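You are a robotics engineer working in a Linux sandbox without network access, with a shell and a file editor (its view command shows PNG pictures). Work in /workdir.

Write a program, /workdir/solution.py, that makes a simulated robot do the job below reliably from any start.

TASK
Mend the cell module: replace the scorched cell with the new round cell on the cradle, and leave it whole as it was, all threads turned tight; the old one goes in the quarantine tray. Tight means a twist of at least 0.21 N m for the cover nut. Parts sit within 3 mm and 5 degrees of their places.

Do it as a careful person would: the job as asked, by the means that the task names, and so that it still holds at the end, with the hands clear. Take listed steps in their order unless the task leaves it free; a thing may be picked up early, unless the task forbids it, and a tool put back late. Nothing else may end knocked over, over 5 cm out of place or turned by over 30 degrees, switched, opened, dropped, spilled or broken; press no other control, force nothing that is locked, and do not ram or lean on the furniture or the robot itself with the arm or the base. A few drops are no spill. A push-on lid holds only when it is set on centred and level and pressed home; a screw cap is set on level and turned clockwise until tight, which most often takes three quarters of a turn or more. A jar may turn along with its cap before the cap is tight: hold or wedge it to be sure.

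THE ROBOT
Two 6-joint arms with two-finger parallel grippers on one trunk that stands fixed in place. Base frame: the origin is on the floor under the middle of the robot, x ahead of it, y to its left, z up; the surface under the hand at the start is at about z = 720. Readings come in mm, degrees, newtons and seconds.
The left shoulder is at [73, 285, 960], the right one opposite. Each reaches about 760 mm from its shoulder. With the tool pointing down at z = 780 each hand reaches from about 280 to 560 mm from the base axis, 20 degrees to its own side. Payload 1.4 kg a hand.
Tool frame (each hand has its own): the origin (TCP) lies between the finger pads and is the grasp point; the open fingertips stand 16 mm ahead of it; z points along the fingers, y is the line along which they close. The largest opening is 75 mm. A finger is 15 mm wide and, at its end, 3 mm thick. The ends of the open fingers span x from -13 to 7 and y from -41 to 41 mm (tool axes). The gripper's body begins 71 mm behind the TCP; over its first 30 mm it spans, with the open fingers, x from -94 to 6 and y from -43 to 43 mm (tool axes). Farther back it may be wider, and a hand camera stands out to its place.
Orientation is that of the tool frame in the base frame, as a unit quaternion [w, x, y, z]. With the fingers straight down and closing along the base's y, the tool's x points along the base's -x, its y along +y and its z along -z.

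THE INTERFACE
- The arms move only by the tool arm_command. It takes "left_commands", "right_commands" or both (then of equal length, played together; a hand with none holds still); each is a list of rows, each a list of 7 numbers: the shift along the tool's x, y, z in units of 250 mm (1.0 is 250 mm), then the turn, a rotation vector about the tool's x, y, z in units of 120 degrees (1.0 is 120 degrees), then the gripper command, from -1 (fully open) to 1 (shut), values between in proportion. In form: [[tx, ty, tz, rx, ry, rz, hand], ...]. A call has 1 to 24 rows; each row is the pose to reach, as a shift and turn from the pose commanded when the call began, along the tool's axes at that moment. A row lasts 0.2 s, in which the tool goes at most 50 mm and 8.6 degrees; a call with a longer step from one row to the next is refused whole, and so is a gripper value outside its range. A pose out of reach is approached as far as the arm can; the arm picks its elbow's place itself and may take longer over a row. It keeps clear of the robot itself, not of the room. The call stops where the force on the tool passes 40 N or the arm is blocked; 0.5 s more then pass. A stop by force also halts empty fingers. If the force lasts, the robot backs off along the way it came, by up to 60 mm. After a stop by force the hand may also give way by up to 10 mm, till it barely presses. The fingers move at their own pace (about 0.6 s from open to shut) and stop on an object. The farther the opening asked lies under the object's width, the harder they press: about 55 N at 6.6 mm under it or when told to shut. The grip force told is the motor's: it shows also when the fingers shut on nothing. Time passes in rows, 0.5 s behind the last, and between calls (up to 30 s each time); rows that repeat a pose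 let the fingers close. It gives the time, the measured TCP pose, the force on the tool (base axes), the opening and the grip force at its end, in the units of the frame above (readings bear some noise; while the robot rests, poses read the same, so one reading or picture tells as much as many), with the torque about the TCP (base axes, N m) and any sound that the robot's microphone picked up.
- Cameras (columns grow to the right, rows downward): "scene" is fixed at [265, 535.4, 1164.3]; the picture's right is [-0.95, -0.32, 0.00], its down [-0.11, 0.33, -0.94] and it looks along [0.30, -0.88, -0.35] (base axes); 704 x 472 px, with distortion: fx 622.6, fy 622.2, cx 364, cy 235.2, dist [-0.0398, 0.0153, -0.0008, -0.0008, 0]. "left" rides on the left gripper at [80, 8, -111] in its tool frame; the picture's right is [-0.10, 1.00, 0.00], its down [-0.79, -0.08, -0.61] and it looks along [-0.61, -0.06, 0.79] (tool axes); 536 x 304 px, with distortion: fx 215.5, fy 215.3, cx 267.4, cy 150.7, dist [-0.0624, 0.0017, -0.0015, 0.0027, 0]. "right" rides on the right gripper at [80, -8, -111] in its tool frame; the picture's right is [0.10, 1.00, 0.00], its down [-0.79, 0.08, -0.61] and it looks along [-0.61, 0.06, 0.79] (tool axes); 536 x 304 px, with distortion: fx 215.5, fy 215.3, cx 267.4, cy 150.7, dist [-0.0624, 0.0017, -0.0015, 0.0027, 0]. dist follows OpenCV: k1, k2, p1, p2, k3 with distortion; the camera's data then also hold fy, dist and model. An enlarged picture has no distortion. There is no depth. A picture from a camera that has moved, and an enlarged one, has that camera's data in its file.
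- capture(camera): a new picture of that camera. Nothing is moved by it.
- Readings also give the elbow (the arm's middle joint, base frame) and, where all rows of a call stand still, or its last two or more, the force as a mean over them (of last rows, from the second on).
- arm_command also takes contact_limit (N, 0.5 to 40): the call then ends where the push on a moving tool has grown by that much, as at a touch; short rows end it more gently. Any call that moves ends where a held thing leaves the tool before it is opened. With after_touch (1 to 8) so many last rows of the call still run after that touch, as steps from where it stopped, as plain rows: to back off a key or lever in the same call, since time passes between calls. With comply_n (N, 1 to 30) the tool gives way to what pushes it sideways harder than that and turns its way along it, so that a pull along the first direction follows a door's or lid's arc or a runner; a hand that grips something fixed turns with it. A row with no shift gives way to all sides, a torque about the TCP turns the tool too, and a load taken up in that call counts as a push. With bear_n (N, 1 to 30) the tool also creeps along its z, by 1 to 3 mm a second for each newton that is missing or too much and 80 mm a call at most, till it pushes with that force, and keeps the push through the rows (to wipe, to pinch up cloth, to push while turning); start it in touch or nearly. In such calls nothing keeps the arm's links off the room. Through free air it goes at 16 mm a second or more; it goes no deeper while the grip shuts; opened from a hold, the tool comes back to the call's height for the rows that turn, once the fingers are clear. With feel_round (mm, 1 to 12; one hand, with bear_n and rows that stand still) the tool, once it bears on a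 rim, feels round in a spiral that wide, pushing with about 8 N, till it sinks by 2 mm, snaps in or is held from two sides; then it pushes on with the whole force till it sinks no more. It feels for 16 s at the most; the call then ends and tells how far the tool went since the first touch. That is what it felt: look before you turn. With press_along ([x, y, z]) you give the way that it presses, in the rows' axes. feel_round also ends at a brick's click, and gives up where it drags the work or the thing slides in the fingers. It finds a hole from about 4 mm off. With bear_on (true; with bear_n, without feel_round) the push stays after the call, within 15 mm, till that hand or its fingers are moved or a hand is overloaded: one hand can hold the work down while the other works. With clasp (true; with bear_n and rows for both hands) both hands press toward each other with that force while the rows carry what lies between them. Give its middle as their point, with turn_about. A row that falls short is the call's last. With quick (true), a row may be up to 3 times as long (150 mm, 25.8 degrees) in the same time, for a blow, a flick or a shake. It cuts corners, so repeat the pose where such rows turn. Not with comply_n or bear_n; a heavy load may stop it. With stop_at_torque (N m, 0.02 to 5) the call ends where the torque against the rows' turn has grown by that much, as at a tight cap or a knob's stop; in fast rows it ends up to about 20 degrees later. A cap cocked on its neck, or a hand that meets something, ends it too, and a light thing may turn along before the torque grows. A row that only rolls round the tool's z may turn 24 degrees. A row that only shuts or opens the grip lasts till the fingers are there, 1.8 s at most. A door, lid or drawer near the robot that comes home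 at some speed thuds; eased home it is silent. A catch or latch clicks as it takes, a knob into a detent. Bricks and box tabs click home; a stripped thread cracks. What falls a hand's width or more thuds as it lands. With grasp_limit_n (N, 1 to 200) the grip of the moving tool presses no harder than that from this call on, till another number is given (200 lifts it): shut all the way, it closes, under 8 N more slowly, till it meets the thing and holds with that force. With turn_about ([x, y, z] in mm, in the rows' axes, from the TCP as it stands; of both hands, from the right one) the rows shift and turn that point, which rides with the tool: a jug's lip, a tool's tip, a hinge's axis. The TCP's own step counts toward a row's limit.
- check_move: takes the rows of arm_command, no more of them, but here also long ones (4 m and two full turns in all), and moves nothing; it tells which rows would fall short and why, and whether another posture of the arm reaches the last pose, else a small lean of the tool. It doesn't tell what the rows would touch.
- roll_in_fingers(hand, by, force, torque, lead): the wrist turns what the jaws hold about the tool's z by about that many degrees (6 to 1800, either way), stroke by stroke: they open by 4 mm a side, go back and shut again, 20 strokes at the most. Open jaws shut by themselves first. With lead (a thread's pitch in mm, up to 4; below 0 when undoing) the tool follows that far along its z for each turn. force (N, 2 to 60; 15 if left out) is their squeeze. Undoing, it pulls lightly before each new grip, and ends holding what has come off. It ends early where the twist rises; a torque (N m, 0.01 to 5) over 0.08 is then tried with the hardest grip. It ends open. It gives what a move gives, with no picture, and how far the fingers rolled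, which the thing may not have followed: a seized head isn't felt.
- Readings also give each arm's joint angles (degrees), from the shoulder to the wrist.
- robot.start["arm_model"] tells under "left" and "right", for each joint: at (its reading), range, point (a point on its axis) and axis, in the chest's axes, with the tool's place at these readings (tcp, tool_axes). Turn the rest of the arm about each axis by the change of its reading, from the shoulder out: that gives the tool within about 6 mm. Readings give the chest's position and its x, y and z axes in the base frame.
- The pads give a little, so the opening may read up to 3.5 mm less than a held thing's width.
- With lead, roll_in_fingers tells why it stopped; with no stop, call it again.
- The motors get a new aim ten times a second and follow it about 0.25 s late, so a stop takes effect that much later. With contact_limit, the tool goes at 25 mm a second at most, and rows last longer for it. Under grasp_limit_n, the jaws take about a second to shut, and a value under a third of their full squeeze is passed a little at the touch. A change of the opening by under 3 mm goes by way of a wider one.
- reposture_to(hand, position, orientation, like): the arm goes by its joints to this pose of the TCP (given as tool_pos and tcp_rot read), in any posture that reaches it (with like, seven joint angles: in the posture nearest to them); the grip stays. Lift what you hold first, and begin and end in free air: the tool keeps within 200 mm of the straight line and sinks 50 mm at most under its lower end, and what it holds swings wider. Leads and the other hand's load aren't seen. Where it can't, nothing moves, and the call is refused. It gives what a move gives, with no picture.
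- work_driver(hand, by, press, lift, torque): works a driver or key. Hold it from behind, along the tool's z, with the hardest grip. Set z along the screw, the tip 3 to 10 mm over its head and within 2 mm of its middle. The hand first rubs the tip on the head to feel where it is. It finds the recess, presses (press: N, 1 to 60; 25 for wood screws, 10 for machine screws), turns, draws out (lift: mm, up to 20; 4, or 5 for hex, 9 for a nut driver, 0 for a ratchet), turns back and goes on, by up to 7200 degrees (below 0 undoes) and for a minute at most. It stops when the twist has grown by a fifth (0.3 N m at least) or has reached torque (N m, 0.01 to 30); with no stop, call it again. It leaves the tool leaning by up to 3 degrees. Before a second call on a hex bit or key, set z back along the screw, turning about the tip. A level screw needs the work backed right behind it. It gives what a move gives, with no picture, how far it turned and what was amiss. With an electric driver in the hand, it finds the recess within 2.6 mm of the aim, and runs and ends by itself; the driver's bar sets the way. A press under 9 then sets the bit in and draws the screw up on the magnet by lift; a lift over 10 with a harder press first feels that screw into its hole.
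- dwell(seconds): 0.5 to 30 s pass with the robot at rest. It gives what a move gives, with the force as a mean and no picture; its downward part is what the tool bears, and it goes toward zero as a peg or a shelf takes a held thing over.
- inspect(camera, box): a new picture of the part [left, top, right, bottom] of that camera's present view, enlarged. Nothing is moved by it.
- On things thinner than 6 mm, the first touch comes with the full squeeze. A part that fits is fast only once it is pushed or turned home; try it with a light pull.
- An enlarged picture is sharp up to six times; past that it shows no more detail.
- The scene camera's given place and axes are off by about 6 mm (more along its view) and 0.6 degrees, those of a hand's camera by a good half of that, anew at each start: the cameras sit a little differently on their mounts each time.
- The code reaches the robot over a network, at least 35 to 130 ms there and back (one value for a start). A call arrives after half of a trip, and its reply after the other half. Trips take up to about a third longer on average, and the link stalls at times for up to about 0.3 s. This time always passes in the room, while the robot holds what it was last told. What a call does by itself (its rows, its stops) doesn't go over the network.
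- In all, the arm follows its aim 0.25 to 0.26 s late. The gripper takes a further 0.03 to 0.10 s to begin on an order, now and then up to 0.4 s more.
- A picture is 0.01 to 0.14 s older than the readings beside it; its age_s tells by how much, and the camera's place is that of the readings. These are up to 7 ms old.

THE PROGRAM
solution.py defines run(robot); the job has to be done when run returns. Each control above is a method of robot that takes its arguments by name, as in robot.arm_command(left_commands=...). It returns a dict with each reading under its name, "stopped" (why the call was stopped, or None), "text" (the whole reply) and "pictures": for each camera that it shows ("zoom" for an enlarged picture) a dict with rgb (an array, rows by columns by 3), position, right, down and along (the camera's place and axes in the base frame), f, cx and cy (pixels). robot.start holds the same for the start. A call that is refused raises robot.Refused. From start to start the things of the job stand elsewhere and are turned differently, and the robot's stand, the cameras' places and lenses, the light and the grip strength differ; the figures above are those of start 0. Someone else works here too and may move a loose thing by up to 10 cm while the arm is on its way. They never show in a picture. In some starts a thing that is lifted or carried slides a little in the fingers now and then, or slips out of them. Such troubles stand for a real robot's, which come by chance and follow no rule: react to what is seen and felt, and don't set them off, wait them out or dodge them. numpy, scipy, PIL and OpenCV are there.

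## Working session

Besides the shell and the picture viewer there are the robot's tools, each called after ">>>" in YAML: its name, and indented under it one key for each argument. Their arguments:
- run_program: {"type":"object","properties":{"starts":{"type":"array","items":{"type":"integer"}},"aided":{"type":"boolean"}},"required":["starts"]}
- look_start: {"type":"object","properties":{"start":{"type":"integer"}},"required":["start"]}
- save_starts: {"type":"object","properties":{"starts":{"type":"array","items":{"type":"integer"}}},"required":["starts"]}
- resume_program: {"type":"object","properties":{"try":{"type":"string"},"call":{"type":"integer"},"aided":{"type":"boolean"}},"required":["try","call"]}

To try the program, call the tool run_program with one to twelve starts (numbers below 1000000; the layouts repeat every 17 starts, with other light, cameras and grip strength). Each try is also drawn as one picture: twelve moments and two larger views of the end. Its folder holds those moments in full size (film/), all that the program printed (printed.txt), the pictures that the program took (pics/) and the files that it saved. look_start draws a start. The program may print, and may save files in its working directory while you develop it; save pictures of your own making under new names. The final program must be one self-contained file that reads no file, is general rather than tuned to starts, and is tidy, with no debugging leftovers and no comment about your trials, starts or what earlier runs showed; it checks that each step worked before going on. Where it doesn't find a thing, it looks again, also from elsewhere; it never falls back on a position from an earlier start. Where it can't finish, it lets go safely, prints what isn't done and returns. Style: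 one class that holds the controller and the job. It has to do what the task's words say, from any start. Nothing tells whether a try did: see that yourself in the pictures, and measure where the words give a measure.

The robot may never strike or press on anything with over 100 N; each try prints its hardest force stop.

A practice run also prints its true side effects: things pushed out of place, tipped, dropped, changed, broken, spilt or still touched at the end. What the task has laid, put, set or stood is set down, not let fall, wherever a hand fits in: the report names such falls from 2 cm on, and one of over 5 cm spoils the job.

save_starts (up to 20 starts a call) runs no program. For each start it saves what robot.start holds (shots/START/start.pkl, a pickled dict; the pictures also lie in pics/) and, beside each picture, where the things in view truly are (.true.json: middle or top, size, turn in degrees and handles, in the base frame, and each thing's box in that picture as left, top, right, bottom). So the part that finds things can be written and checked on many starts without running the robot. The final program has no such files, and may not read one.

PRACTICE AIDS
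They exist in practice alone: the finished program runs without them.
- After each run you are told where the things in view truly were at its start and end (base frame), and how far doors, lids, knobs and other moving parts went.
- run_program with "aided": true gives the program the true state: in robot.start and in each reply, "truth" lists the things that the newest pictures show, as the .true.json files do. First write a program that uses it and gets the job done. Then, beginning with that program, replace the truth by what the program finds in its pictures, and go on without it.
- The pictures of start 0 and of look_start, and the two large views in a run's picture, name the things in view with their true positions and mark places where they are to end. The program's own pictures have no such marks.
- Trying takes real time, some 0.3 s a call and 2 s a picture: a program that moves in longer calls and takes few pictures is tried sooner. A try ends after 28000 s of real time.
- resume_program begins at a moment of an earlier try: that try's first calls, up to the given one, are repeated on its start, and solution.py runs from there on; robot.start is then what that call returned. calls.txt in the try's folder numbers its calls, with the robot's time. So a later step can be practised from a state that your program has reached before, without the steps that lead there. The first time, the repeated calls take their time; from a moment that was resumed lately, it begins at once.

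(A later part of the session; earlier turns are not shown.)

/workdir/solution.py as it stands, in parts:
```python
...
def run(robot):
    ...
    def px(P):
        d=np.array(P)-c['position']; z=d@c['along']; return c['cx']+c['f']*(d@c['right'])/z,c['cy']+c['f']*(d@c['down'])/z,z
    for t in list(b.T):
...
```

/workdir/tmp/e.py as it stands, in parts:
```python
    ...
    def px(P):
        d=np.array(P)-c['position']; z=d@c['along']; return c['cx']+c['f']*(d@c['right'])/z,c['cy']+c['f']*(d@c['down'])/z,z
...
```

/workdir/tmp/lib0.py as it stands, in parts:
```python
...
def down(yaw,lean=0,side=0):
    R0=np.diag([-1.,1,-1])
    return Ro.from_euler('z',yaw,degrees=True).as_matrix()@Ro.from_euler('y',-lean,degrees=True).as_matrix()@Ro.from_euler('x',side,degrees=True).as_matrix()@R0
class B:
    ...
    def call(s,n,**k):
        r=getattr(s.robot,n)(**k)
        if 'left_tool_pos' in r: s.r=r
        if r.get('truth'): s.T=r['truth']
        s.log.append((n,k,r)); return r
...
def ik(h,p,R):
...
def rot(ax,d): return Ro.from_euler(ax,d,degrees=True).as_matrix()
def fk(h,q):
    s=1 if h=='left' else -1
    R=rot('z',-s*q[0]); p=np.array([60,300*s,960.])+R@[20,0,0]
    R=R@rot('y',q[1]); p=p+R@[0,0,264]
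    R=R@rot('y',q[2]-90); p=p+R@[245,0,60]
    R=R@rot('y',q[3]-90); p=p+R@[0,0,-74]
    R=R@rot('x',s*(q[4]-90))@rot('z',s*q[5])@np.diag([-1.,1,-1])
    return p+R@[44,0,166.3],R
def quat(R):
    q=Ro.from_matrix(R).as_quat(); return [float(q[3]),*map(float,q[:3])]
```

View /workdir/tmp/m.png

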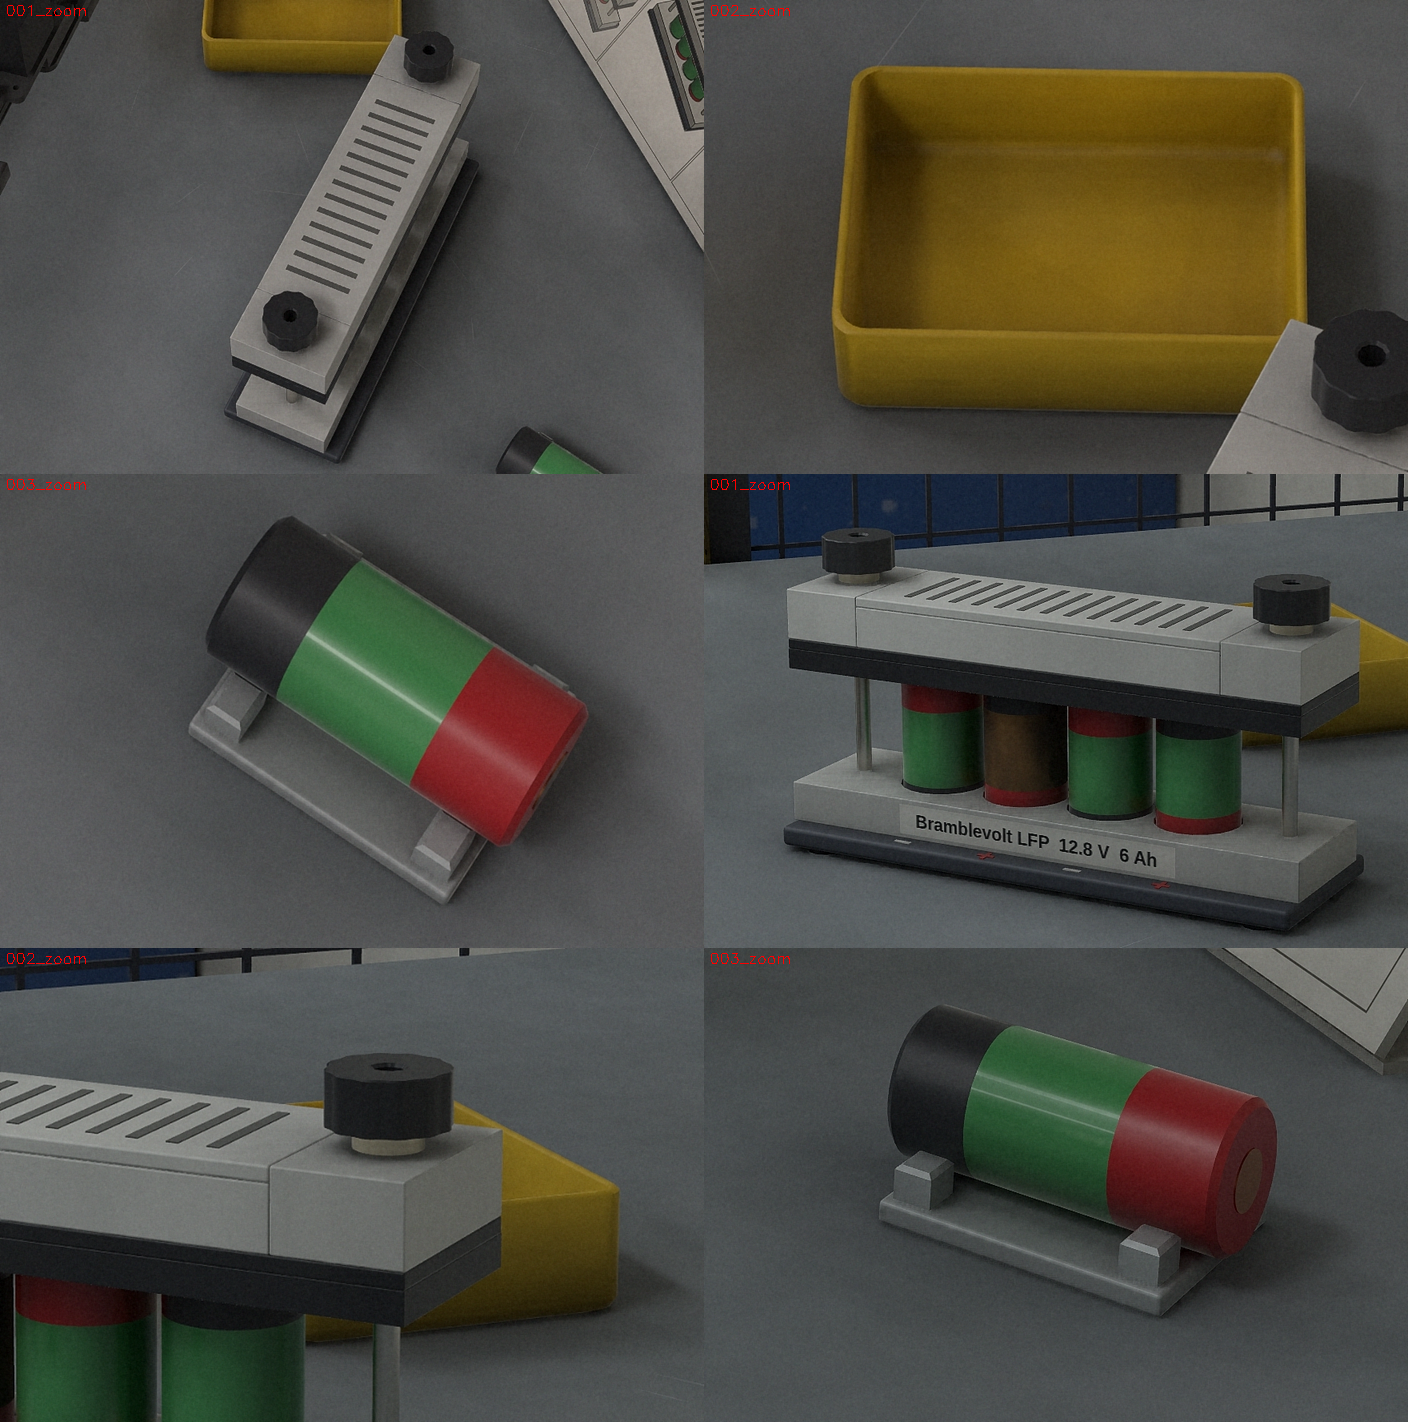

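```bash
cd /workdir; cat > tmp/a.py <<'E'
import json, numpy as np, cv2
np.set_printoptions(precision=1,suppress=True)
def load(f):
    c=json.load(open(f+'.json')); return cv2.imread(f+'.png'),np.array([[c['f'],0,c['cx']],[0,c['f'],c['cy']],[0,0,1]])
def pnp(K,P,U):
    ok,r,t=cv2.solvePnP(np.array(P,float),np.array(U,float),K,None,flags=cv2.SOLVEPNP_SQPNP)
    r,t=cv2.solvePnPRefineLM(np.array(P,float),np.array(U,float),K,None,r,t)
    print(np.abs(cv2.projectPoints(np.array(P,float),r,t,K,None)[0][:,0]-U).max()); return r,t
def rect(im,K,r,t,f,ur,vr,s=5):
    u,v=np.meshgrid(np.arange(ur[0],ur[1],1/s),np.arange(vr[1],vr[0],-1/s))
    P=f(u,v).reshape(-1,3); q=cv2.projectPoints(P,r,t,K,None)[0].reshape(*u.shape,2).astype('f4')
    o=cv2.remap(im,q,None,cv2.INTER_CUBIC); o=np.clip(o*1.5,0,255).astype('u1')
    for x in range(-120,121,10): cv2.line(o,(int((x-ur[0])*s),0),(int((x-ur[0])*s),12),(0,0,255)); cv2.putText(o,str(x),(int((x-ur[0])*s)-10,25),0,.35,(0,0,255))
    for y in range(-120,131,10): cv2.line(o,(0,int((vr[1]-y)*s)),(12,int((vr[1]-y)*s)),(0,0,255)); cv2.putText(o,str(y),(14,int((vr[1]-y)*s)+4),0,.35,(0,0,255))
    return o
im,K=load('runs/006_start12/pics/001_zoom')
r,t=pnp(K,[[-110,-27,104],[-110,27,104],[110,-27,104],[110,27,104],[110,-27,84],[110,27,84]],[[392,35],[479.5,62],[230,336],[327,371],[231.5,357],[325.5,393]])
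a=rect(im,K,r,t,lambda u,v:np.stack([u,v,0*u+104],-1),(-125,125),(-40,40))
g=a[:,:,1].astype(float); row=g[170:230].mean(0); th=(row[300:900].max()+row[300:900].min())/2
x=np.where(np.diff((row>th)*1)!=0)[0]; print((x+.5)/5-125)
col=g[:,622:628].mean(1); print(40-(np.where(np.diff((col>th)*1)!=0)[0]+.5)/5)
im,K=load('runs/006_start16/pics/001_zoom')
r,t=pnp(K,[[-110,-27,104],[110,-27,104],[110,27,104],[110,-27,84],[110,27,84],[-110,-27,84],[110,-27,72]],[[787-704,589-474],[1302-704,650-474],[1359-704,620-474],[1301.5-704,705-474],[1358-704,673-474],[789-704,639-474],[1301-704,737-474]])
b=rect(im,K,r,t,lambda u,v:np.stack([u,0*u-27,v],-1),(-125,125),(-5,110))
c=rect(im,K,r,t,lambda u,v:np.stack([u,0*u,v],-1),(-125,125),(10,130))
cv2.imwrite('tmp/m.png',np.vstack([a,b,c]))
def tri(px,ax,val):
    R=cv2.Rodrigues(r)[0]; o=-R.T@t[:,0]; d=R.T@np.linalg.solve(K,[px[0]-704,px[1]-474,1]); return o+d*(val-o[ax])/d[ax]
print(tri((1289,915),1,-36),tri((1289,927),1,-36),tri((785,825),1,-36))
E
python3 tmp/a.py
```

```text
1.9711543107417242
[-78.9 -78.3 -77.1 -61.5 -58.1 -51.3 -47.9 -41.1 -37.7 -30.9 -27.7 -20.9
 -17.5 -10.7  -7.5  -0.7   2.7   9.5  12.7  19.5  22.7  29.5  32.7  39.7
  42.9  49.7  52.9  59.7  62.9  72.1 109.3 120.1]
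[ 27.5  14.7  14.3  13.1  12.9  11.3  10.1   9.7 -17.3 -26.1]
0.6741558711408118
[110.5 -36.    7.7] [110.6 -36.    3.1] [-107.7  -36.    10.3]
```

View /workdir/tmp/m.png

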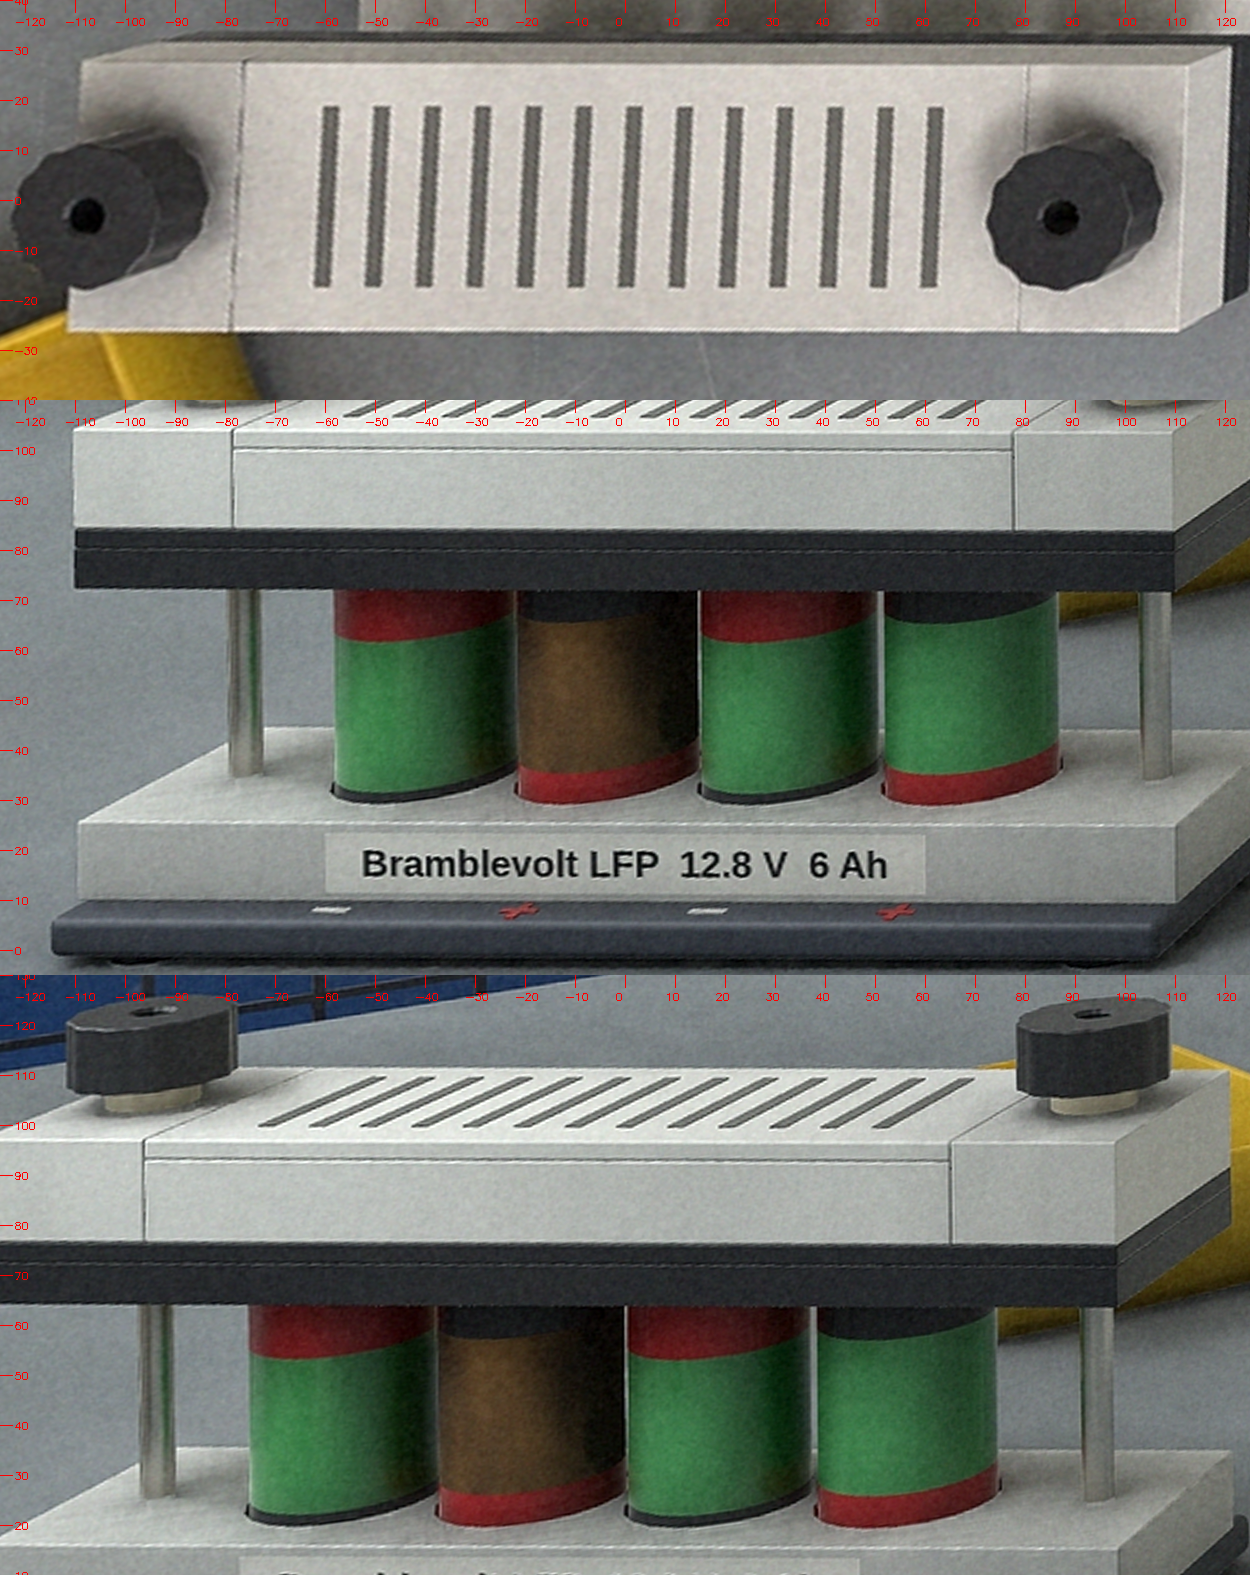

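```bash
cd /workdir
mkdir -p src; cat > src/10_geom.py <<'E'
import cv2
import numpy as np
from scipy.optimize import least_squares
from scipy.spatial.transform import Rotation

X, Y, Z = np.eye(3)


# ---------------------------------------------------------------- rigid motions (mm, degrees)

def turn(vector):
    """Rotation matrix of a rotation vector in degrees."""
    return cv2.Rodrigues(np.radians(np.asarray(vector, float)))[0]


def angles(rotation):
    """Rotation vector in degrees of a rotation matrix."""
    return np.degrees(Rotation.from_matrix(rotation).as_rotvec())


def frame(rotation=None, place=(0, 0, 0)):
    pose = np.eye(4)
    if rotation is not None:
        pose[:3, :3] = rotation
    pose[:3, 3] = place
    return pose


def shift(x=0.0, y=0.0, z=0.0):
    return frame(None, (x, y, z))


def spin(vector):
    return frame(turn(vector))


def twist(six):
    """Pose from a shift and a rotation vector."""
    return frame(turn(six[3:]), six[:3])


def untwist(pose):
    return np.r_[pose[:3, 3], angles(pose[:3, :3])]


def inv(pose):
    return frame(pose[:3, :3].T, -pose[:3, :3].T @ pose[:3, 3])


def carry(pose, points):
    return np.asarray(points, float) @ pose[:3, :3].T + pose[:3, 3]


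def unit(vector):
    vector = np.asarray(vector, float)
    return vector / np.maximum(np.linalg.norm(vector, axis=-1, keepdims=True), 1e-9)


def norm(vector):
    return float(np.linalg.norm(vector))


def heading(vector):
    return float(np.degrees(np.arctan2(vector[1], vector[0])))


def wrap(degrees):
    return (degrees + 180.0) % 360.0 - 180.0


def between(first, second):
    """Angle between two directions."""
    return float(np.degrees(np.arccos(np.clip(unit(first) @ unit(second), -1, 1))))

E
cat > src/20_vision.py <<'E'

# ---------------------------------------------------------------- shapes and their edges

LIGHT = np.array([1.0, 1.0, 1.0]) / 3
DARK = -LIGHT
RED = np.array([0.7, -0.7, 0.0])
GREEN = np.array([-0.6, 0.9, -0.3])
YELLOW = np.array([0.5, 0.3, -0.8])
ANY = np.zeros(3)


def edge_rows(points, tangents, inward, colour):
    """Edge samples: place, direction, the way to the inner side and how that side differs in colour."""
    points = np.atleast_2d(points)
    return np.hstack([np.broadcast_to(part, points.shape) for part in (points, tangents, inward, colour)])


def line_rows(start, end, inward, colour, pitch=4.0):
    start, end = np.asarray(start, float), np.asarray(end, float)
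    count = max(1, int(norm(end - start) / pitch))
    share = (np.arange(count)[:, None] + 0.5) / count
    return edge_rows(start + share * (end - start), unit(end - start), inward, colour)


def ring(centre, radius, pitch=2.0):
    """Points, outward directions and tangents of a level circle."""
    angle = np.linspace(0, 2 * np.pi, max(16, int(2 * np.pi * radius / pitch)), endpoint=False)
    out = np.c_[np.cos(angle), np.sin(angle), 0 * angle]
    return np.asarray(centre, float) + radius * out, out, np.cross(Z, out)


class Box:
    def __init__(self, low, high, colour=None):
        self.low, self.high, self.colour = np.array(low, float), np.array(high, float), colour

    def outline(self, eye):
        rows = []
        ends = (self.low, self.high)
        seen = [(eye[axis] < self.low[axis], eye[axis] > self.high[axis]) for axis in range(3)]
        for axis in range(3):
            for side in (0, 1):
                for other in set(range(3)) - {axis} if seen[axis][side] else ():
                    for end in (0, 1):
                        if not seen[other][end]:
                            start, stop = self.low.copy(), self.high.copy()
                            start[axis] = stop[axis] = ends[side][axis]
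                            start[other] = stop[other] = ends[end][other]
                            rows.append(line_rows(start, stop, np.eye(3)[other] * (1 - 2 * end), self.colour))
        return rows

    def hides(self, eye, points, margin):
        way = points - eye
        way[np.abs(way) < 1e-9] = 1e-9
        first, second = (self.low - margin - eye) / way, (self.high + margin - eye) / way
        near, far = np.minimum(first, second).max(1), np.maximum(first, second).min(1)
        return (near < far) & (far > 0) & (near < 1)

    def distance(self, points):
        outside = np.maximum(self.low - points, points - self.high)
        return np.linalg.norm(np.maximum(outside, 0), axis=-1) + np.minimum(outside.max(-1), 0)


class Drum:
    """An upright cylinder."""

    def __init__(self, x, y, radius, bottom, top, colour=None, ends=(True, True)):
        self.axis, self.radius = np.array([x, y, 0.0]), radius
        self.bottom, self.top, self.colour, self.ends = bottom, top, colour, ends

    def outline(self, eye):
        rows = []
        toward = (eye - self.axis) * (1, 1, 0)
        reach = norm(toward)
        if reach > self.radius:
            for sign in (1, -1):
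                out = turn(Z * sign * np.degrees(np.arccos(self.radius / reach))) @ toward / reach
                foot = self.axis + self.radius * out
                rows.append(line_rows(foot + Z * self.bottom, foot + Z * self.top, -out, self.colour, 2.0))
        for wanted, height, up in zip(self.ends, (self.bottom, self.top), (-1, 1)):
            if wanted:
                points, out, along = ring(self.axis + Z * height, self.radius)
                wall_seen = ((eye - points) * out).sum(1) > 0
                if up * (eye[2] - height) > 0:
                    rows.append(edge_rows(points, along, -out, self.colour)[~wall_seen])
                else:
                    rows.append(edge_rows(points, along, -up * Z, self.colour)[wall_seen])
        return rows

    def hides(self, eye, points, margin):
        way = points - eye
        way[np.abs(way) < 1e-9] = 1e-9
        start = (eye - self.axis)[:2]
        square = (way[:, :2] ** 2).sum(1)
        middle = -(way[:, :2] @ start) / square
        half = middle ** 2 - (start @ start - (self.radius + margin) ** 2) / square
        root = np.sqrt(np.maximum(half, 0))
        first, second = (self.bottom - margin - eye[2]) / way[:, 2], (self.top + margin - eye[2]) / way[:, 2]
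        near = np.maximum(middle - root, np.minimum(first, second))
        far = np.minimum(middle + root, np.maximum(first, second))
        return (half > 0) & (near < far) & (far > 0) & (near < 1)

    def distance(self, points):
        across = np.linalg.norm((points - self.axis)[..., :2], axis=-1) - self.radius
        along = np.maximum(self.bottom - points[..., 2], points[..., 2] - self.top)
        return np.hypot(np.maximum(across, 0), np.maximum(along, 0)) + np.minimum(np.maximum(across, along), 0)


class Shape:
    """A rigid thing: solids, and marks on its surface, each with the way that the surface faces."""

    def __init__(self, solids, marks=()):
        self.solids, self.marks = list(solids), list(marks)

    def __add__(self, other):
        return Shape(self.solids + other.solids, self.marks + other.marks)

    def edges(self, eye):
        rows = [part for solid in self.solids if solid.colour is not None for part in solid.outline(eye)]
        rows += [part[(unit(eye - part[:, :3]) * facing).sum(1) > 0.2] for part, facing in self.marks]
        rows = np.vstack(rows)
        return rows[~self.hides(eye, rows[:, :3] + unit(eye - rows[:, :3]) * 1.5, -0.2)]

    def hides(self, eye, points, margin):
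        return np.any([solid.hides(eye, points, margin) for solid in self.solids], axis=0)

    def distance(self, points):
        return np.min([solid.distance(points) for solid in self.solids], axis=0)


def disc_mark(centre, radius, colour, facing=Z):
    points, out, along = ring(centre, radius, 1.5)
    return edge_rows(points, along, -out, colour), facing


def band_mark(x, radius, height, colour_above):
    points, out, along = ring((x, 0, height), radius)
    return edge_rows(points, along, Z, colour_above), out


# ---------------------------------------------------------------- pictures

class View:
    """A picture with its lens; pose is the camera's place as the readings give it."""

    def __init__(self, picture):
        self.rgb = np.ascontiguousarray(picture["rgb"]).astype(np.float32)
        axes = np.array([picture["right"], picture["down"], picture["along"]], float).T
        self.pose = frame(Rotation.from_matrix(axes).as_matrix(), picture["position"])
        self.focal = np.array([picture["f"], picture.get("fy", picture["f"])], float)
        self.centre = np.array([picture["cx"], picture["cy"]], float)
        self.dist = np.array(picture.get("dist", np.zeros(5)), float)
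        self.size = np.array(self.rgb.shape[1::-1])
        self.smooth = cv2.GaussianBlur(self.rgb, (0, 0), 0.8)

    def project(self, points):
        """Pixels of points given in the camera's axes; those outside its cone land far off the picture."""
        depth = points[..., 2]
        x, y = points[..., 0] / np.maximum(depth, 1e-3), points[..., 1] / np.maximum(depth, 1e-3)
        k1, k2, p1, p2, k3 = self.dist
        square = x * x + y * y
        radial = 1 + square * (k1 + square * (k2 + square * k3))
        flat = np.stack([x * radial + 2 * p1 * x * y + p2 * (square + 2 * x * x),
                         y * radial + p1 * (square + 2 * y * y) + 2 * p2 * x * y], -1)
        return np.where(((depth > 1) & (square < 3.5))[..., None], flat * self.focal + self.centre, -1e4)

    def rays(self, pixels):
        lens = np.array([[self.focal[0], 0, self.centre[0]], [0, self.focal[1], self.centre[1]], [0, 0, 1]])
        flat = cv2.undistortPoints(np.asarray(pixels, float).reshape(-1, 1, 2), lens, self.dist)[:, 0]
        return np.c_[flat, np.ones(len(flat))]

    def shows(self, pixels, border=2.0):
        return ((pixels > border) & (pixels < self.size - 1 - border)).all(-1)

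    def colours(self, pixels):
        grid = np.asarray(pixels, np.float32)
        found = cv2.remap(self.smooth, grid.reshape(len(grid), -1, 2), None, cv2.INTER_LINEAR,
                          borderMode=cv2.BORDER_REPLICATE)
        return found.reshape(grid.shape[:-1] + (3,))


class Fit:
    """The pose of a shape in a camera's axes, refined on the edges of the camera's pictures.

    spread holds the doubts of the first guess: three shifts and three turns in the shape's axes, about pivot.
    screens are (shape, pose) pairs of other things that may hide it.
    """

    def __init__(self, views, shape, guess, spread, screens=(), reach=(6, 4, 2.5, 1.5, 1, 0.7), pivot=(0, 0, 0)):
        self.views, self.shape, self.screens = views, shape, screens
        self.guess, self.pose = guess, guess.copy()
        self.spread, self.pivot = np.asarray(spread, float), shift(*pivot)
        self.support, self.count, self.doubt = 0.0, 0, self.spread
        for millimetres in reach:
            self.matches = [self.match(view, millimetres) for view in views]
            if sum(len(match[0]) for match in self.matches) < 8:
                self.support, self.count = 0.0, 0
                break
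            self.solve(millimetres)

    def match(self, view, millimetres):
        """For each edge sample in sight, the best fitting edge of the picture across it."""
        rows = self.shape.edges(inv(self.pose)[:3, 3])
        points = carry(self.pose, rows[:, :3])
        pixels = view.project(points)
        keep = view.shows(pixels, 4)
        for shape, pose in self.screens:
            keep &= ~shape.hides(inv(pose)[:3, 3], carry(inv(pose), points), 0.5)
        rows, points, pixels = rows[keep], points[keep], pixels[keep]
        if not len(rows):
            return rows[:, :3], pixels, pixels, np.zeros(0), np.zeros(0)
        along = unit(view.project(points + 0.2 * rows[:, 3:6] @ self.pose[:3, :3].T) - pixels)
        across = along[:, ::-1] * (1, -1)
        inner = view.project(points + 0.2 * rows[:, 6:9] @ self.pose[:3, :3].T) - pixels
        across *= np.where((inner * across).sum(1) < 0, -1, 1)[:, None]
        scale = view.focal[0] / points[:, 2]
        width = max(2.0, millimetres * np.median(scale))
        step = max(0.5, width / 20)
        offsets = np.arange(-np.ceil(width / step) - 3, np.ceil(width / step) + 4) * step
        line = pixels[:, None] + offsets[None, :, None] * across[:, None]
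        profile = np.sqrt(sum(view.colours(line + side * along[:, None]) for side in (-1.5, 0, 1.5)) / 3 + 4)
        slope = profile[:, 4:] + profile[:, 3:-1] - profile[:, 1:-3] - profile[:, :-4]
        offsets = offsets[2:-2]
        colour = rows[:, 9:]
        answer = np.where(colour.any(1)[:, None], np.einsum("nkc,nc->nk", slope, colour),
                          np.linalg.norm(slope, axis=2) / 1.7)
        middle = answer[:, 1:-1]
        peaks = np.where((middle >= answer[:, :-2]) & (middle > answer[:, 2:]), middle, 0)
        best = np.argmax(np.sqrt(np.maximum(peaks, 0)) * np.exp(-0.5 * (offsets[1:-1] / width) ** 2), 1)
        each = np.arange(len(rows))
        before, peak, after = (answer[each, best + k] for k in range(3))
        exact = offsets[best + 1] + step * np.clip(0.5 * (before - after) / (before - 2 * peak + after - 1e-9), -1, 1)
        strength = np.clip((peaks[each, best] - 0.2) / 0.6, 0, 1)
        return rows[:, :3], pixels + exact[:, None] * across, across, strength, scale

    def misses(self, pose):
        return np.concatenate([((view.project(carry(pose, points)) - found) * across).sum(1) / scale
                               for view, (points, found, across, _, scale) in zip(self.views, self.matches)])

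    def solve(self, millimetres):
        strength = np.concatenate([match[3] for match in self.matches])
        pixel = 1 / np.concatenate([match[4] for match in self.matches])
        noise = np.hypot(0.25, 0.6 * pixel)
        back = inv(self.pivot)
        for tight in (1.0, 0.6, 0.4, 0.4):
            miss = self.misses(self.pose)
            slopes = np.stack([(self.misses(self.pose @ self.pivot @ twist(0.01 * step) @ back) - miss) / 0.01
                               for step in np.eye(6)], 1)
            width = np.maximum(tight * millimetres, noise)
            weight = strength / (1 + (miss / width) ** 2) ** 2 / width ** 2
            weight[np.abs(slopes).max(1) > 50] = 0
            drift = untwist(back @ inv(self.guess) @ self.pose @ self.pivot)
            normal = (slopes.T * weight) @ slopes + np.diag(self.spread ** -2.0)
            step = np.linalg.solve(normal, -(slopes.T * weight) @ miss - drift / self.spread ** 2)
            self.pose = self.pose @ self.pivot @ twist(step) @ back
        self.hits = (np.abs(self.misses(self.pose)) < 0.3 + 1.0 * pixel) & (strength > 0.2)
        self.count, self.support = int(self.hits.sum()), float(self.hits.mean())
        self.information = normal
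        self.doubt = np.sqrt(np.diag(np.linalg.inv(normal)))

E
cat > tmp/parts0.py <<'E'

def slots():
    marks=[]
    for x in np.arange(-60,61,10.):
        for s in (1,-1):
            marks.append((line_rows((x+1.6*s,-17,104.2),(x+1.6*s,17,104.2),-s*X,DARK,8),Z))
            marks.append((line_rows((x-1,18*s,104.2),(x+1,18*s,104.2),-s*Y,DARK),Z))
    return marks
LID=Shape([Box((-110,-27,84),(110,27,104),LIGHT),Box((-110,-27,72),(110,27,84),DARK)],slots())
BASE=Shape([Box((-110,-27,10),(110,27,26),LIGHT),Box((-110,-36,2),(110,36,10))]+[Drum(x,0,3,26,110) for x in(-94,94)]+[Drum(x,0,16,26,80) for x in(-56.25,-18.75,18.75,56.25)])
NUTS=Shape([Drum(x,0,14,109,122) for x in(-94,94)]+[Drum(x,0,9,104,109) for x in(-94,94)])
def draw(fit,name=None,k=2):
    ims=[];i0=0
    for v,m in zip(fit.views,fit.matches):
        im=cv2.resize(np.clip(v.rgb*170/np.percentile(v.rgb,95),0,255).astype('u1')[:,:,::-1],None,fx=k,fy=k,interpolation=cv2.INTER_CUBIC)
        if len(m[0]) and fit.count:
          for i,u in enumerate(v.project(carry(fit.pose,m[0]))):
            cv2.circle(im,tuple(int(round(a)) for a in (u+.5)*k-.5),1,(0,255,0) if fit.hits[i0+i] else (0,0,255),-1)
        i0+=len(m[0]); ims.append(im)
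    im=np.vstack(ims)
    if name: cv2.imwrite(name,im)
    return im
E
cat > tmp/e.py <<'E'
def run(robot):
    b=B(robot); rng=np.random.default_rng(0); out=[]
    t=[t for t in b.T if t['name']=='module base'][0]
    M=frame(rot('z',t['yaw']),t['centre'][:2]+[720])
    c0=robot.start['pictures']
    for h in ('right','left'):
        s=1 if h=='left' else -1
        home=b.pose(h); sh=np.array([60,300*s])
        if np.hypot(*(M[:2,3]-sh))>640: continue
        az=heading(M[:2,3]-sh); n=0
        cur=None
        while n<14:
            Q=down(az+rng.uniform(-90,90),rng.uniform(-5,40),rng.uniform(-10,10))
            P=M[:3,3]+[rng.uniform(-110,10),rng.uniform(-70,70),rng.uniform(165,230)]
            q=ik(h,P,Q)
            if q is None or abs(q[5])>110 or q[3]>80 or q[2]<30: continue
            cam=frame(Q,P)@inv(frame(b.pose(h)[1],b.pose(h)[0]))
            V=View(c0[h]); C=frame(Q,P)@inv(frame(home[1],home[0]))@V.pose
            u=V.project(carry(inv(C)@M,[[x,y,z] for x in(-110,110) for y in(-36,36) for z in(0,104)]))
            if not V.shows(u,5).all() or u[:,1].mean()>140 or C[2,3]<880: continue
            if h=='right' and P[1]>M[1,3]+20 or h=='left' and P[1]<M[1,3]-20: continue
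            n+=1
            for sg in ((1,-1) if n%3==0 else (0,)):
                if sg:
                    p1,Q1=fk(h,q+sg*np.array([3,-2,3,4,4,4])); b.call('reposture_to',hand=h,position=list(map(float,p1)),orientation=quat(Q1))
                b.call('reposture_to',hand=h,position=list(map(float,P)),orientation=quat(Q)); b.call('dwell',seconds=1)
                lo=np.maximum(u.min(0)-15,0); hi=np.minimum(u.max(0)+15,V.size)
                r=b.call('inspect',camera=h,box=[int(lo[0]),int(lo[1]),int(hi[0]),int(hi[1])])
                out.append(dict(h=h,qc=q,r=b.r,pic=r['pictures']['zoom'],M=M,sg=sg))
                if n%5==0: out.append(dict(h=h,qc=q,r=b.r,pic=b.call('capture',camera=h)['pictures'][h],M=M,sg=9))
        b.call('reposture_to',hand=h,position=[280.,250.*s,1000.],orientation=quat(down(0)))
    pickle.dump(out,open('cal.pkl','wb'))
E
cat src/10_geom.py src/20_vision.py tmp/lib0.py tmp/e.py > solution.py
```

```text
(no output)
```

>>> run_program:
  starts: [2,9]
  aided: true

```text
start 2: the program ran to its end; ended at 61 s after 65 calls; force stops 0; side effects: none; picture: runs/007_start2/film.png
truly, at the start (base frame, mm): module base middle [518.0, -346.0, 776.0], turned -101.0 degrees; round cell middle [529.0, -291.0, 765.0], turned -101.0 degrees; round cell middle [515.0, -365.0, 765.0], turned -101.0 degrees; round cell middle [508.0, -401.0, 765.0], turned -101.0 degrees; round cell middle [675.0, -348.0, 741.0], turned 23.0 degrees; cell comb middle [518.0, -346.0, 798.0], turned -101.0 degrees; module cover middle [518.0, -346.0, 814.0], turned -101.0 degrees; cover nut middle [536.0, -254.0, 833.0], turned -101.0 degrees; cover nut middle [501.0, -439.0, 833.0], turned -101.0 degrees; scorched cell middle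 [522.0, -328.0, 765.0], turned -101.0 degrees; bin top [458.0, -9.0, 724.0], turned 20.0 degrees; quarantine tray middle [458.0, -9.0, 737.0], turned 20.0 degrees
truly, at the end (base frame, mm): module base middle [518.0, -346.0, 776.0], turned -101.0 degrees; round cell middle [529.0, -291.0, 765.0], turned -101.0 degrees; round cell middle [515.0, -365.0, 765.0], turned -101.0 degrees; round cell middle [508.0, -401.0, 765.0], turned -101.0 degrees; round cell middle [675.0, -348.0, 741.0], turned 23.0 degrees; cell comb middle [518.0, -346.0, 798.0], turned -101.0 degrees; module cover middle [518.0, -346.0, 814.0], turned -101.0 degrees; cover nut middle [536.0, -254.0, 833.0], turned -101.0 degrees; cover nut middle [501.0, -439.0, 833.0], turned -101.0 degrees; scorched cell middle [522.0, -328.0, 765.0], turned -101.0 degrees; bin top [458.0, -9.0, 724.0], turned 20.0 degrees; quarantine tray middle [458.0, -9.0, 737.0], turned 20.0 degrees

start 9: the program crashed; ended at 5 s after 7 calls; force stops 0; side effects: none; picture: runs/007_start9/film.png
truly, at the start (base frame, mm): module base middle [480.0, -45.0, 776.0], turned -86.0 degrees; round cell middle [477.0, 11.0, 765.0], turned -86.0 degrees; round cell middle [482.0, -64.0, 765.0], turned -86.0 degrees; round cell middle [484.0, -101.0, 765.0], turned -86.0 degrees; round cell middle [534.0, -323.0, 741.0], turned -38.0 degrees; cell comb middle [480.0, -45.0, 798.0], turned -86.0 degrees; module cover middle [480.0, -45.0, 814.0], turned -86.0 degrees; cover nut middle [474.0, 48.0, 833.0], turned -86.0 degrees; cover nut middle [487.0, -139.0, 833.0], turned -86.0 degrees; scorched cell middle [479.0, -27.0, 765.0], turned -86.0 degrees; bin top [680.0, 29.0, 724.0], turned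 -36.0 degrees; cradle middle [534.0, -323.0, 726.0], turned -128.0 degrees
truly, at the end (base frame, mm): module base middle [480.0, -45.0, 776.0], turned -86.0 degrees; round cell middle [477.0, 11.0, 765.0], turned -86.0 degrees; round cell middle [482.0, -64.0, 765.0], turned -86.0 degrees; round cell middle [484.0, -101.0, 765.0], turned -86.0 degrees; round cell middle [534.0, -323.0, 741.0], turned -38.0 degrees; cell comb middle [480.0, -45.0, 798.0], turned -86.0 degrees; module cover middle [480.0, -45.0, 814.0], turned -86.0 degrees; cover nut middle [474.0, 48.0, 833.0], turned -86.0 degrees; cover nut middle [487.0, -139.0, 833.0], turned -86.0 degrees; scorched cell middle [479.0, -27.0, 765.0], turned -86.0 degrees; bin top [680.0, 29.0, 724.0], turned -36.0 degrees; cradle middle [534.0, -323.0, 726.0], turned -128.0 degrees; quarantine tray middle [680.0, 29.0, 737.0], turned -36.0 degrees
Traceback (most recent call last):
  File "solution.py", line 425, in run
    p1,Q1=fk(h,q+sg*np.array([3,-2,3,4,4,4])); b.call('reposture_to',hand=h,position=list(map(float,p1)),orientation=quat(Q1))
                                               ~~~~~~^^^^^^^^^^^^^^^^^^^^^^^^^^^^^^^^^^^^^^^^^^^^^^^^^^^^^^^^^^^^^^^^^^^^^^^^^
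  File "solution.py", line 345, in call
    r=getattr(s.robot,n)(**k)
Refused: it found no way there; nothing moved
```

```bash
cd /workdir; cat > tmp/slotfind.py <<'E'

def plan_view(view, camera, height, centre, half, pitch=1.0):
    """The picture redrawn on a level plane; also where it shows anything, and the place of each pixel."""
    steps = np.arange(-half, half + pitch / 2, pitch)
    grid = np.stack(np.broadcast_arrays(centre[0] + steps[None], centre[1] + steps[:, None], height), -1)
    pixels = view.project(carry(inv(camera), grid))
    return view.colours(pixels), view.shows(pixels), grid


def slot_guesses(view, camera, height, centre, half):
    """Poses of the cover in the camera's axes that agree with a row of dark slots in the picture."""
    rgb, shown, grid = plan_view(view, camera, height, centre, half)
    grey = rgb.mean(2)
    ground = cv2.morphologyEx(grey, cv2.MORPH_CLOSE, np.ones((7, 7), np.uint8))
    count, labels, stats, _ = cv2.connectedComponentsWithStats(((grey < 0.84 * ground) & shown).astype(np.uint8))
    bars = []
    for label in np.flatnonzero((stats[:, 4] > 50) & (stats[:, 4] < 260)):
        points = grid[labels == label]
        values, vectors = np.linalg.eigh(np.cov(points.T))
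        length, width = np.sqrt(12 * values[2]), np.sqrt(12 * max(values[1], 0))
        if 27 < length < 46 and width < 6.5:
            bars.append((points.mean(0), vectors[:, 2], length))
    row = []
    for middle, way, _ in bars:
        side = np.cross(way, Z)
        near = sorted((bar for bar in bars if abs(bar[1] @ way) > 0.98 and abs((bar[0] - middle) @ side) < 140
                       and abs((bar[0] - middle) @ way) < 3 + 0.2 * abs((bar[0] - middle) @ side)),
                      key=lambda bar: bar[0] @ side)
        if len(near) > len(row):
            row, across, along = near, way, side
    if len(row) < 4:
        return []
    gaps = np.diff([bar[0] @ along for bar in row])
    if not 7.5 < np.median(gaps) < 13:
        return []
    numbers = np.r_[0, np.cumsum(np.round(gaps / np.median(gaps)))]
    ends = np.array([bar[0] + sign * across * bar[2] / 2 for bar in row for sign in (1, -1)])
    seen = unit(carry(inv(camera), ends))
    guesses = []
    for first in range(int(13 - numbers[-1])):
        model = np.array([(10 * (first + number) - 60, 18 * sign, 104) for number in numbers for sign in (1, -1)])
        level = np.c_[along, across, Z]
        start = inv(camera) @ frame(level, ends.mean(0) - level @ model.mean(0))
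        pivot = shift(*model.mean(0))
        def misses(six):
            pose = start @ pivot @ twist(six) @ inv(pivot)
            return np.r_[400 * (unit(carry(pose, model)) - seen).ravel(), six[3:] / 4]
        guesses.append(start @ pivot @ twist(least_squares(misses, np.zeros(6)).x) @ inv(pivot))
    return guesses
E
cat > tmp/a.py <<'E'
for f in ['src/10_geom.py','src/20_vision.py','tmp/lib0.py','tmp/parts0.py','tmp/slotfind.py']: exec(open(f).read())
import sys
np.set_printoptions(precision=2,suppress=True,linewidth=170)
D=pickle.load(open(sys.argv[1],'rb')); ims=[]
for d in D:
    t0=time.time()
    v=View(d['pic']); G=slot_guesses(v,v.pose,824,d['M'][:3,3],160)
    fs=[Fit([v],LID+BASE+NUTS,g,[10,10,10,5,5,5],pivot=(0,0,104),reach=(3,3,2,1.2,.8,.6)) for g in G]
    if not fs: print('none'); continue
    f=max(fs,key=lambda f:f.support); P=f.pose
    if (v.pose@P)[:3,0]@d['M'][:3,0]<0: P=P@spin(180*Z)
    C=d['M']@inv(P); d['P']=P; d['C']=C; d['Cr']=v.pose
    print(d['h'],d['sg'],len(G),'%.2f'%f.support,f.count,'%d'%v.focal[0],'q',np.delete(d['r'][d['h']+'_joint angles'],2),'rot',angles(C[:3,:3]@v.pose[:3,:3].T),C[:3,3]-v.pose[:3,3],'%.1fs'%(time.time()-t0))
    ims.append(cv2.resize(draw(f),(800,456),interpolation=cv2.INTER_AREA))
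cv2.imwrite('tmp/m.png',np.vstack([np.hstack(ims[i:i+2]) for i in(0,4)]))
pickle.dump([{k:v for k,v in d.items() if k!='pic'} for d in D if 'P' in d],open(sys.argv[2],'wb'))
E
python3 tmp/a.py runs/007_start2/cal.pkl tmp/cal2.pkl
```

```text
right 0 1 0.97 386 397 q [-12.7  12.1 100.6  49.   74.4 -19.4] rot [-1.55 -0.52  1.65] [ 3.6  -0.42 -1.49] 0.1s
right 0 1 0.89 352 401 q [-10.2  19.6 101.1  45.5  93.5  19.6] rot [-0.89 -0.01  2.03] [ 0.8  -4.82 -2.75] 0.1s
right 1 6 0.83 352 316 q [ -9.5  20.   88.4  72.   86.6 -83.3] rot [-1.02 -0.73  2.47] [ 2.1   8.55 -1.67] 0.2s
right -1 8 0.84 356 316 q [-10.2  22.   87.   70.9  85.4 -84.6] rot [-0.84 -0.73  2.22] [ 2.05  6.65 -2.15] 0.3s
right 0 4 0.86 341 412 q [-10.5  30.   81.9  68.4  80.5 -20.1] rot [-0.97 -0.61  2.55] [ 4.03  0.97 -4.18] 0.1s
right 0 1 0.93 392 325 q [ -7.6  36.5  63.5  79.1  91.  -45.6] rot [-0.77 -0.46  2.06] [ 3.89  2.95 -3.42] 0.0s
right 9 1 0.93 391 215 q [ -7.6  36.5  63.5  79.1  91.  -45.6] rot [-0.84 -0.53  2.03] [ 3.75  3.81 -4.03] 0.0s
right 1 4 0.87 339 449 q [-7.  27.3 83.2 65.6 84.7 -6.1] rot [-1.07 -0.42  2.34] [ 2.91  0.34 -3.87] 0.1s
right -1 4 0.88 346 449 q [-7.6 28.9 82.  64.2 83.4 -7.3] rot [-0.93 -0.46  2.17] [ 3.32 -1.28 -3.97] 0.1s
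right 0 2 0.92 382 389 q [ -4.    5.1 122.   22.4  95.5   0.5] rot [-1.54  0.19  1.52] [ 2.84 -2.08  0.09] 0.1s
right 0 1 0.96 385 440 q [-10.4   6.6 113.   30.   93.6   4.4] rot [-1.61  0.19  1.83] [ 2.23 -2.2  -0.14] 0.0s
right 1 1 0.96 378 366 q [ -9.4  25.1  90.2  51.6 101.   18.7] rot [-0.88  0.28  2.19] [ 0.95 -3.   -1.9 ] 0.0s
right -1 1 0.96 380 366 q [-10.1  27.1  88.8  50.3  99.9  17.5] rot [-0.79  0.29  2.06] [ 0.9  -4.34 -2.34] 0.0s
right 0 1 0.61 255 284 q [ -7.3  38.9  68.3  78.   91.9 -85.2] rot [-4.01 -0.39  2.16] [ 2.63 14.65 11.61] 0.0s
right 9 1 0.62 260 215 q [ -7.3  38.9  68.3  78.   91.9 -85.2] rot [-4.3  -0.33  2.17] [ 2.78 15.98 12.01] 0.0s
right 0 1 0.90 353 393 q [-17.2  38.8  70.6  73.2  81.4  14.2] rot [-0.69 -0.51  2.67] [ 0.19 -2.63 -6.44] 0.0s
right 1 1 0.94 374 298 q [  0.4  33.2  73.5  73.8  93.6 -40.1] rot [-1.   -0.48  2.36] [ 3.22  5.47 -2.98] 0.0s
right -1 1 0.94 373 298 q [ -0.1  34.8  72.4  72.4  92.2 -41.7] rot [-0.82 -0.58  2.17] [ 4.08  3.67 -3.76] 0.0s
right 0 1 0.95 375 354 q [ -5.4  19.   90.5  62.1  85.3 -25.7] rot [-1.3  -0.45  2.33] [ 4.04  2.14 -2.38] 0.0s
right 0 1 0.95 400 310 q [-13.5  18.4 100.4  46.9  82.5 -57.9] rot [-1.47 -0.33  2.  ] [ 4.41  5.25 -0.98] 0.0s
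```

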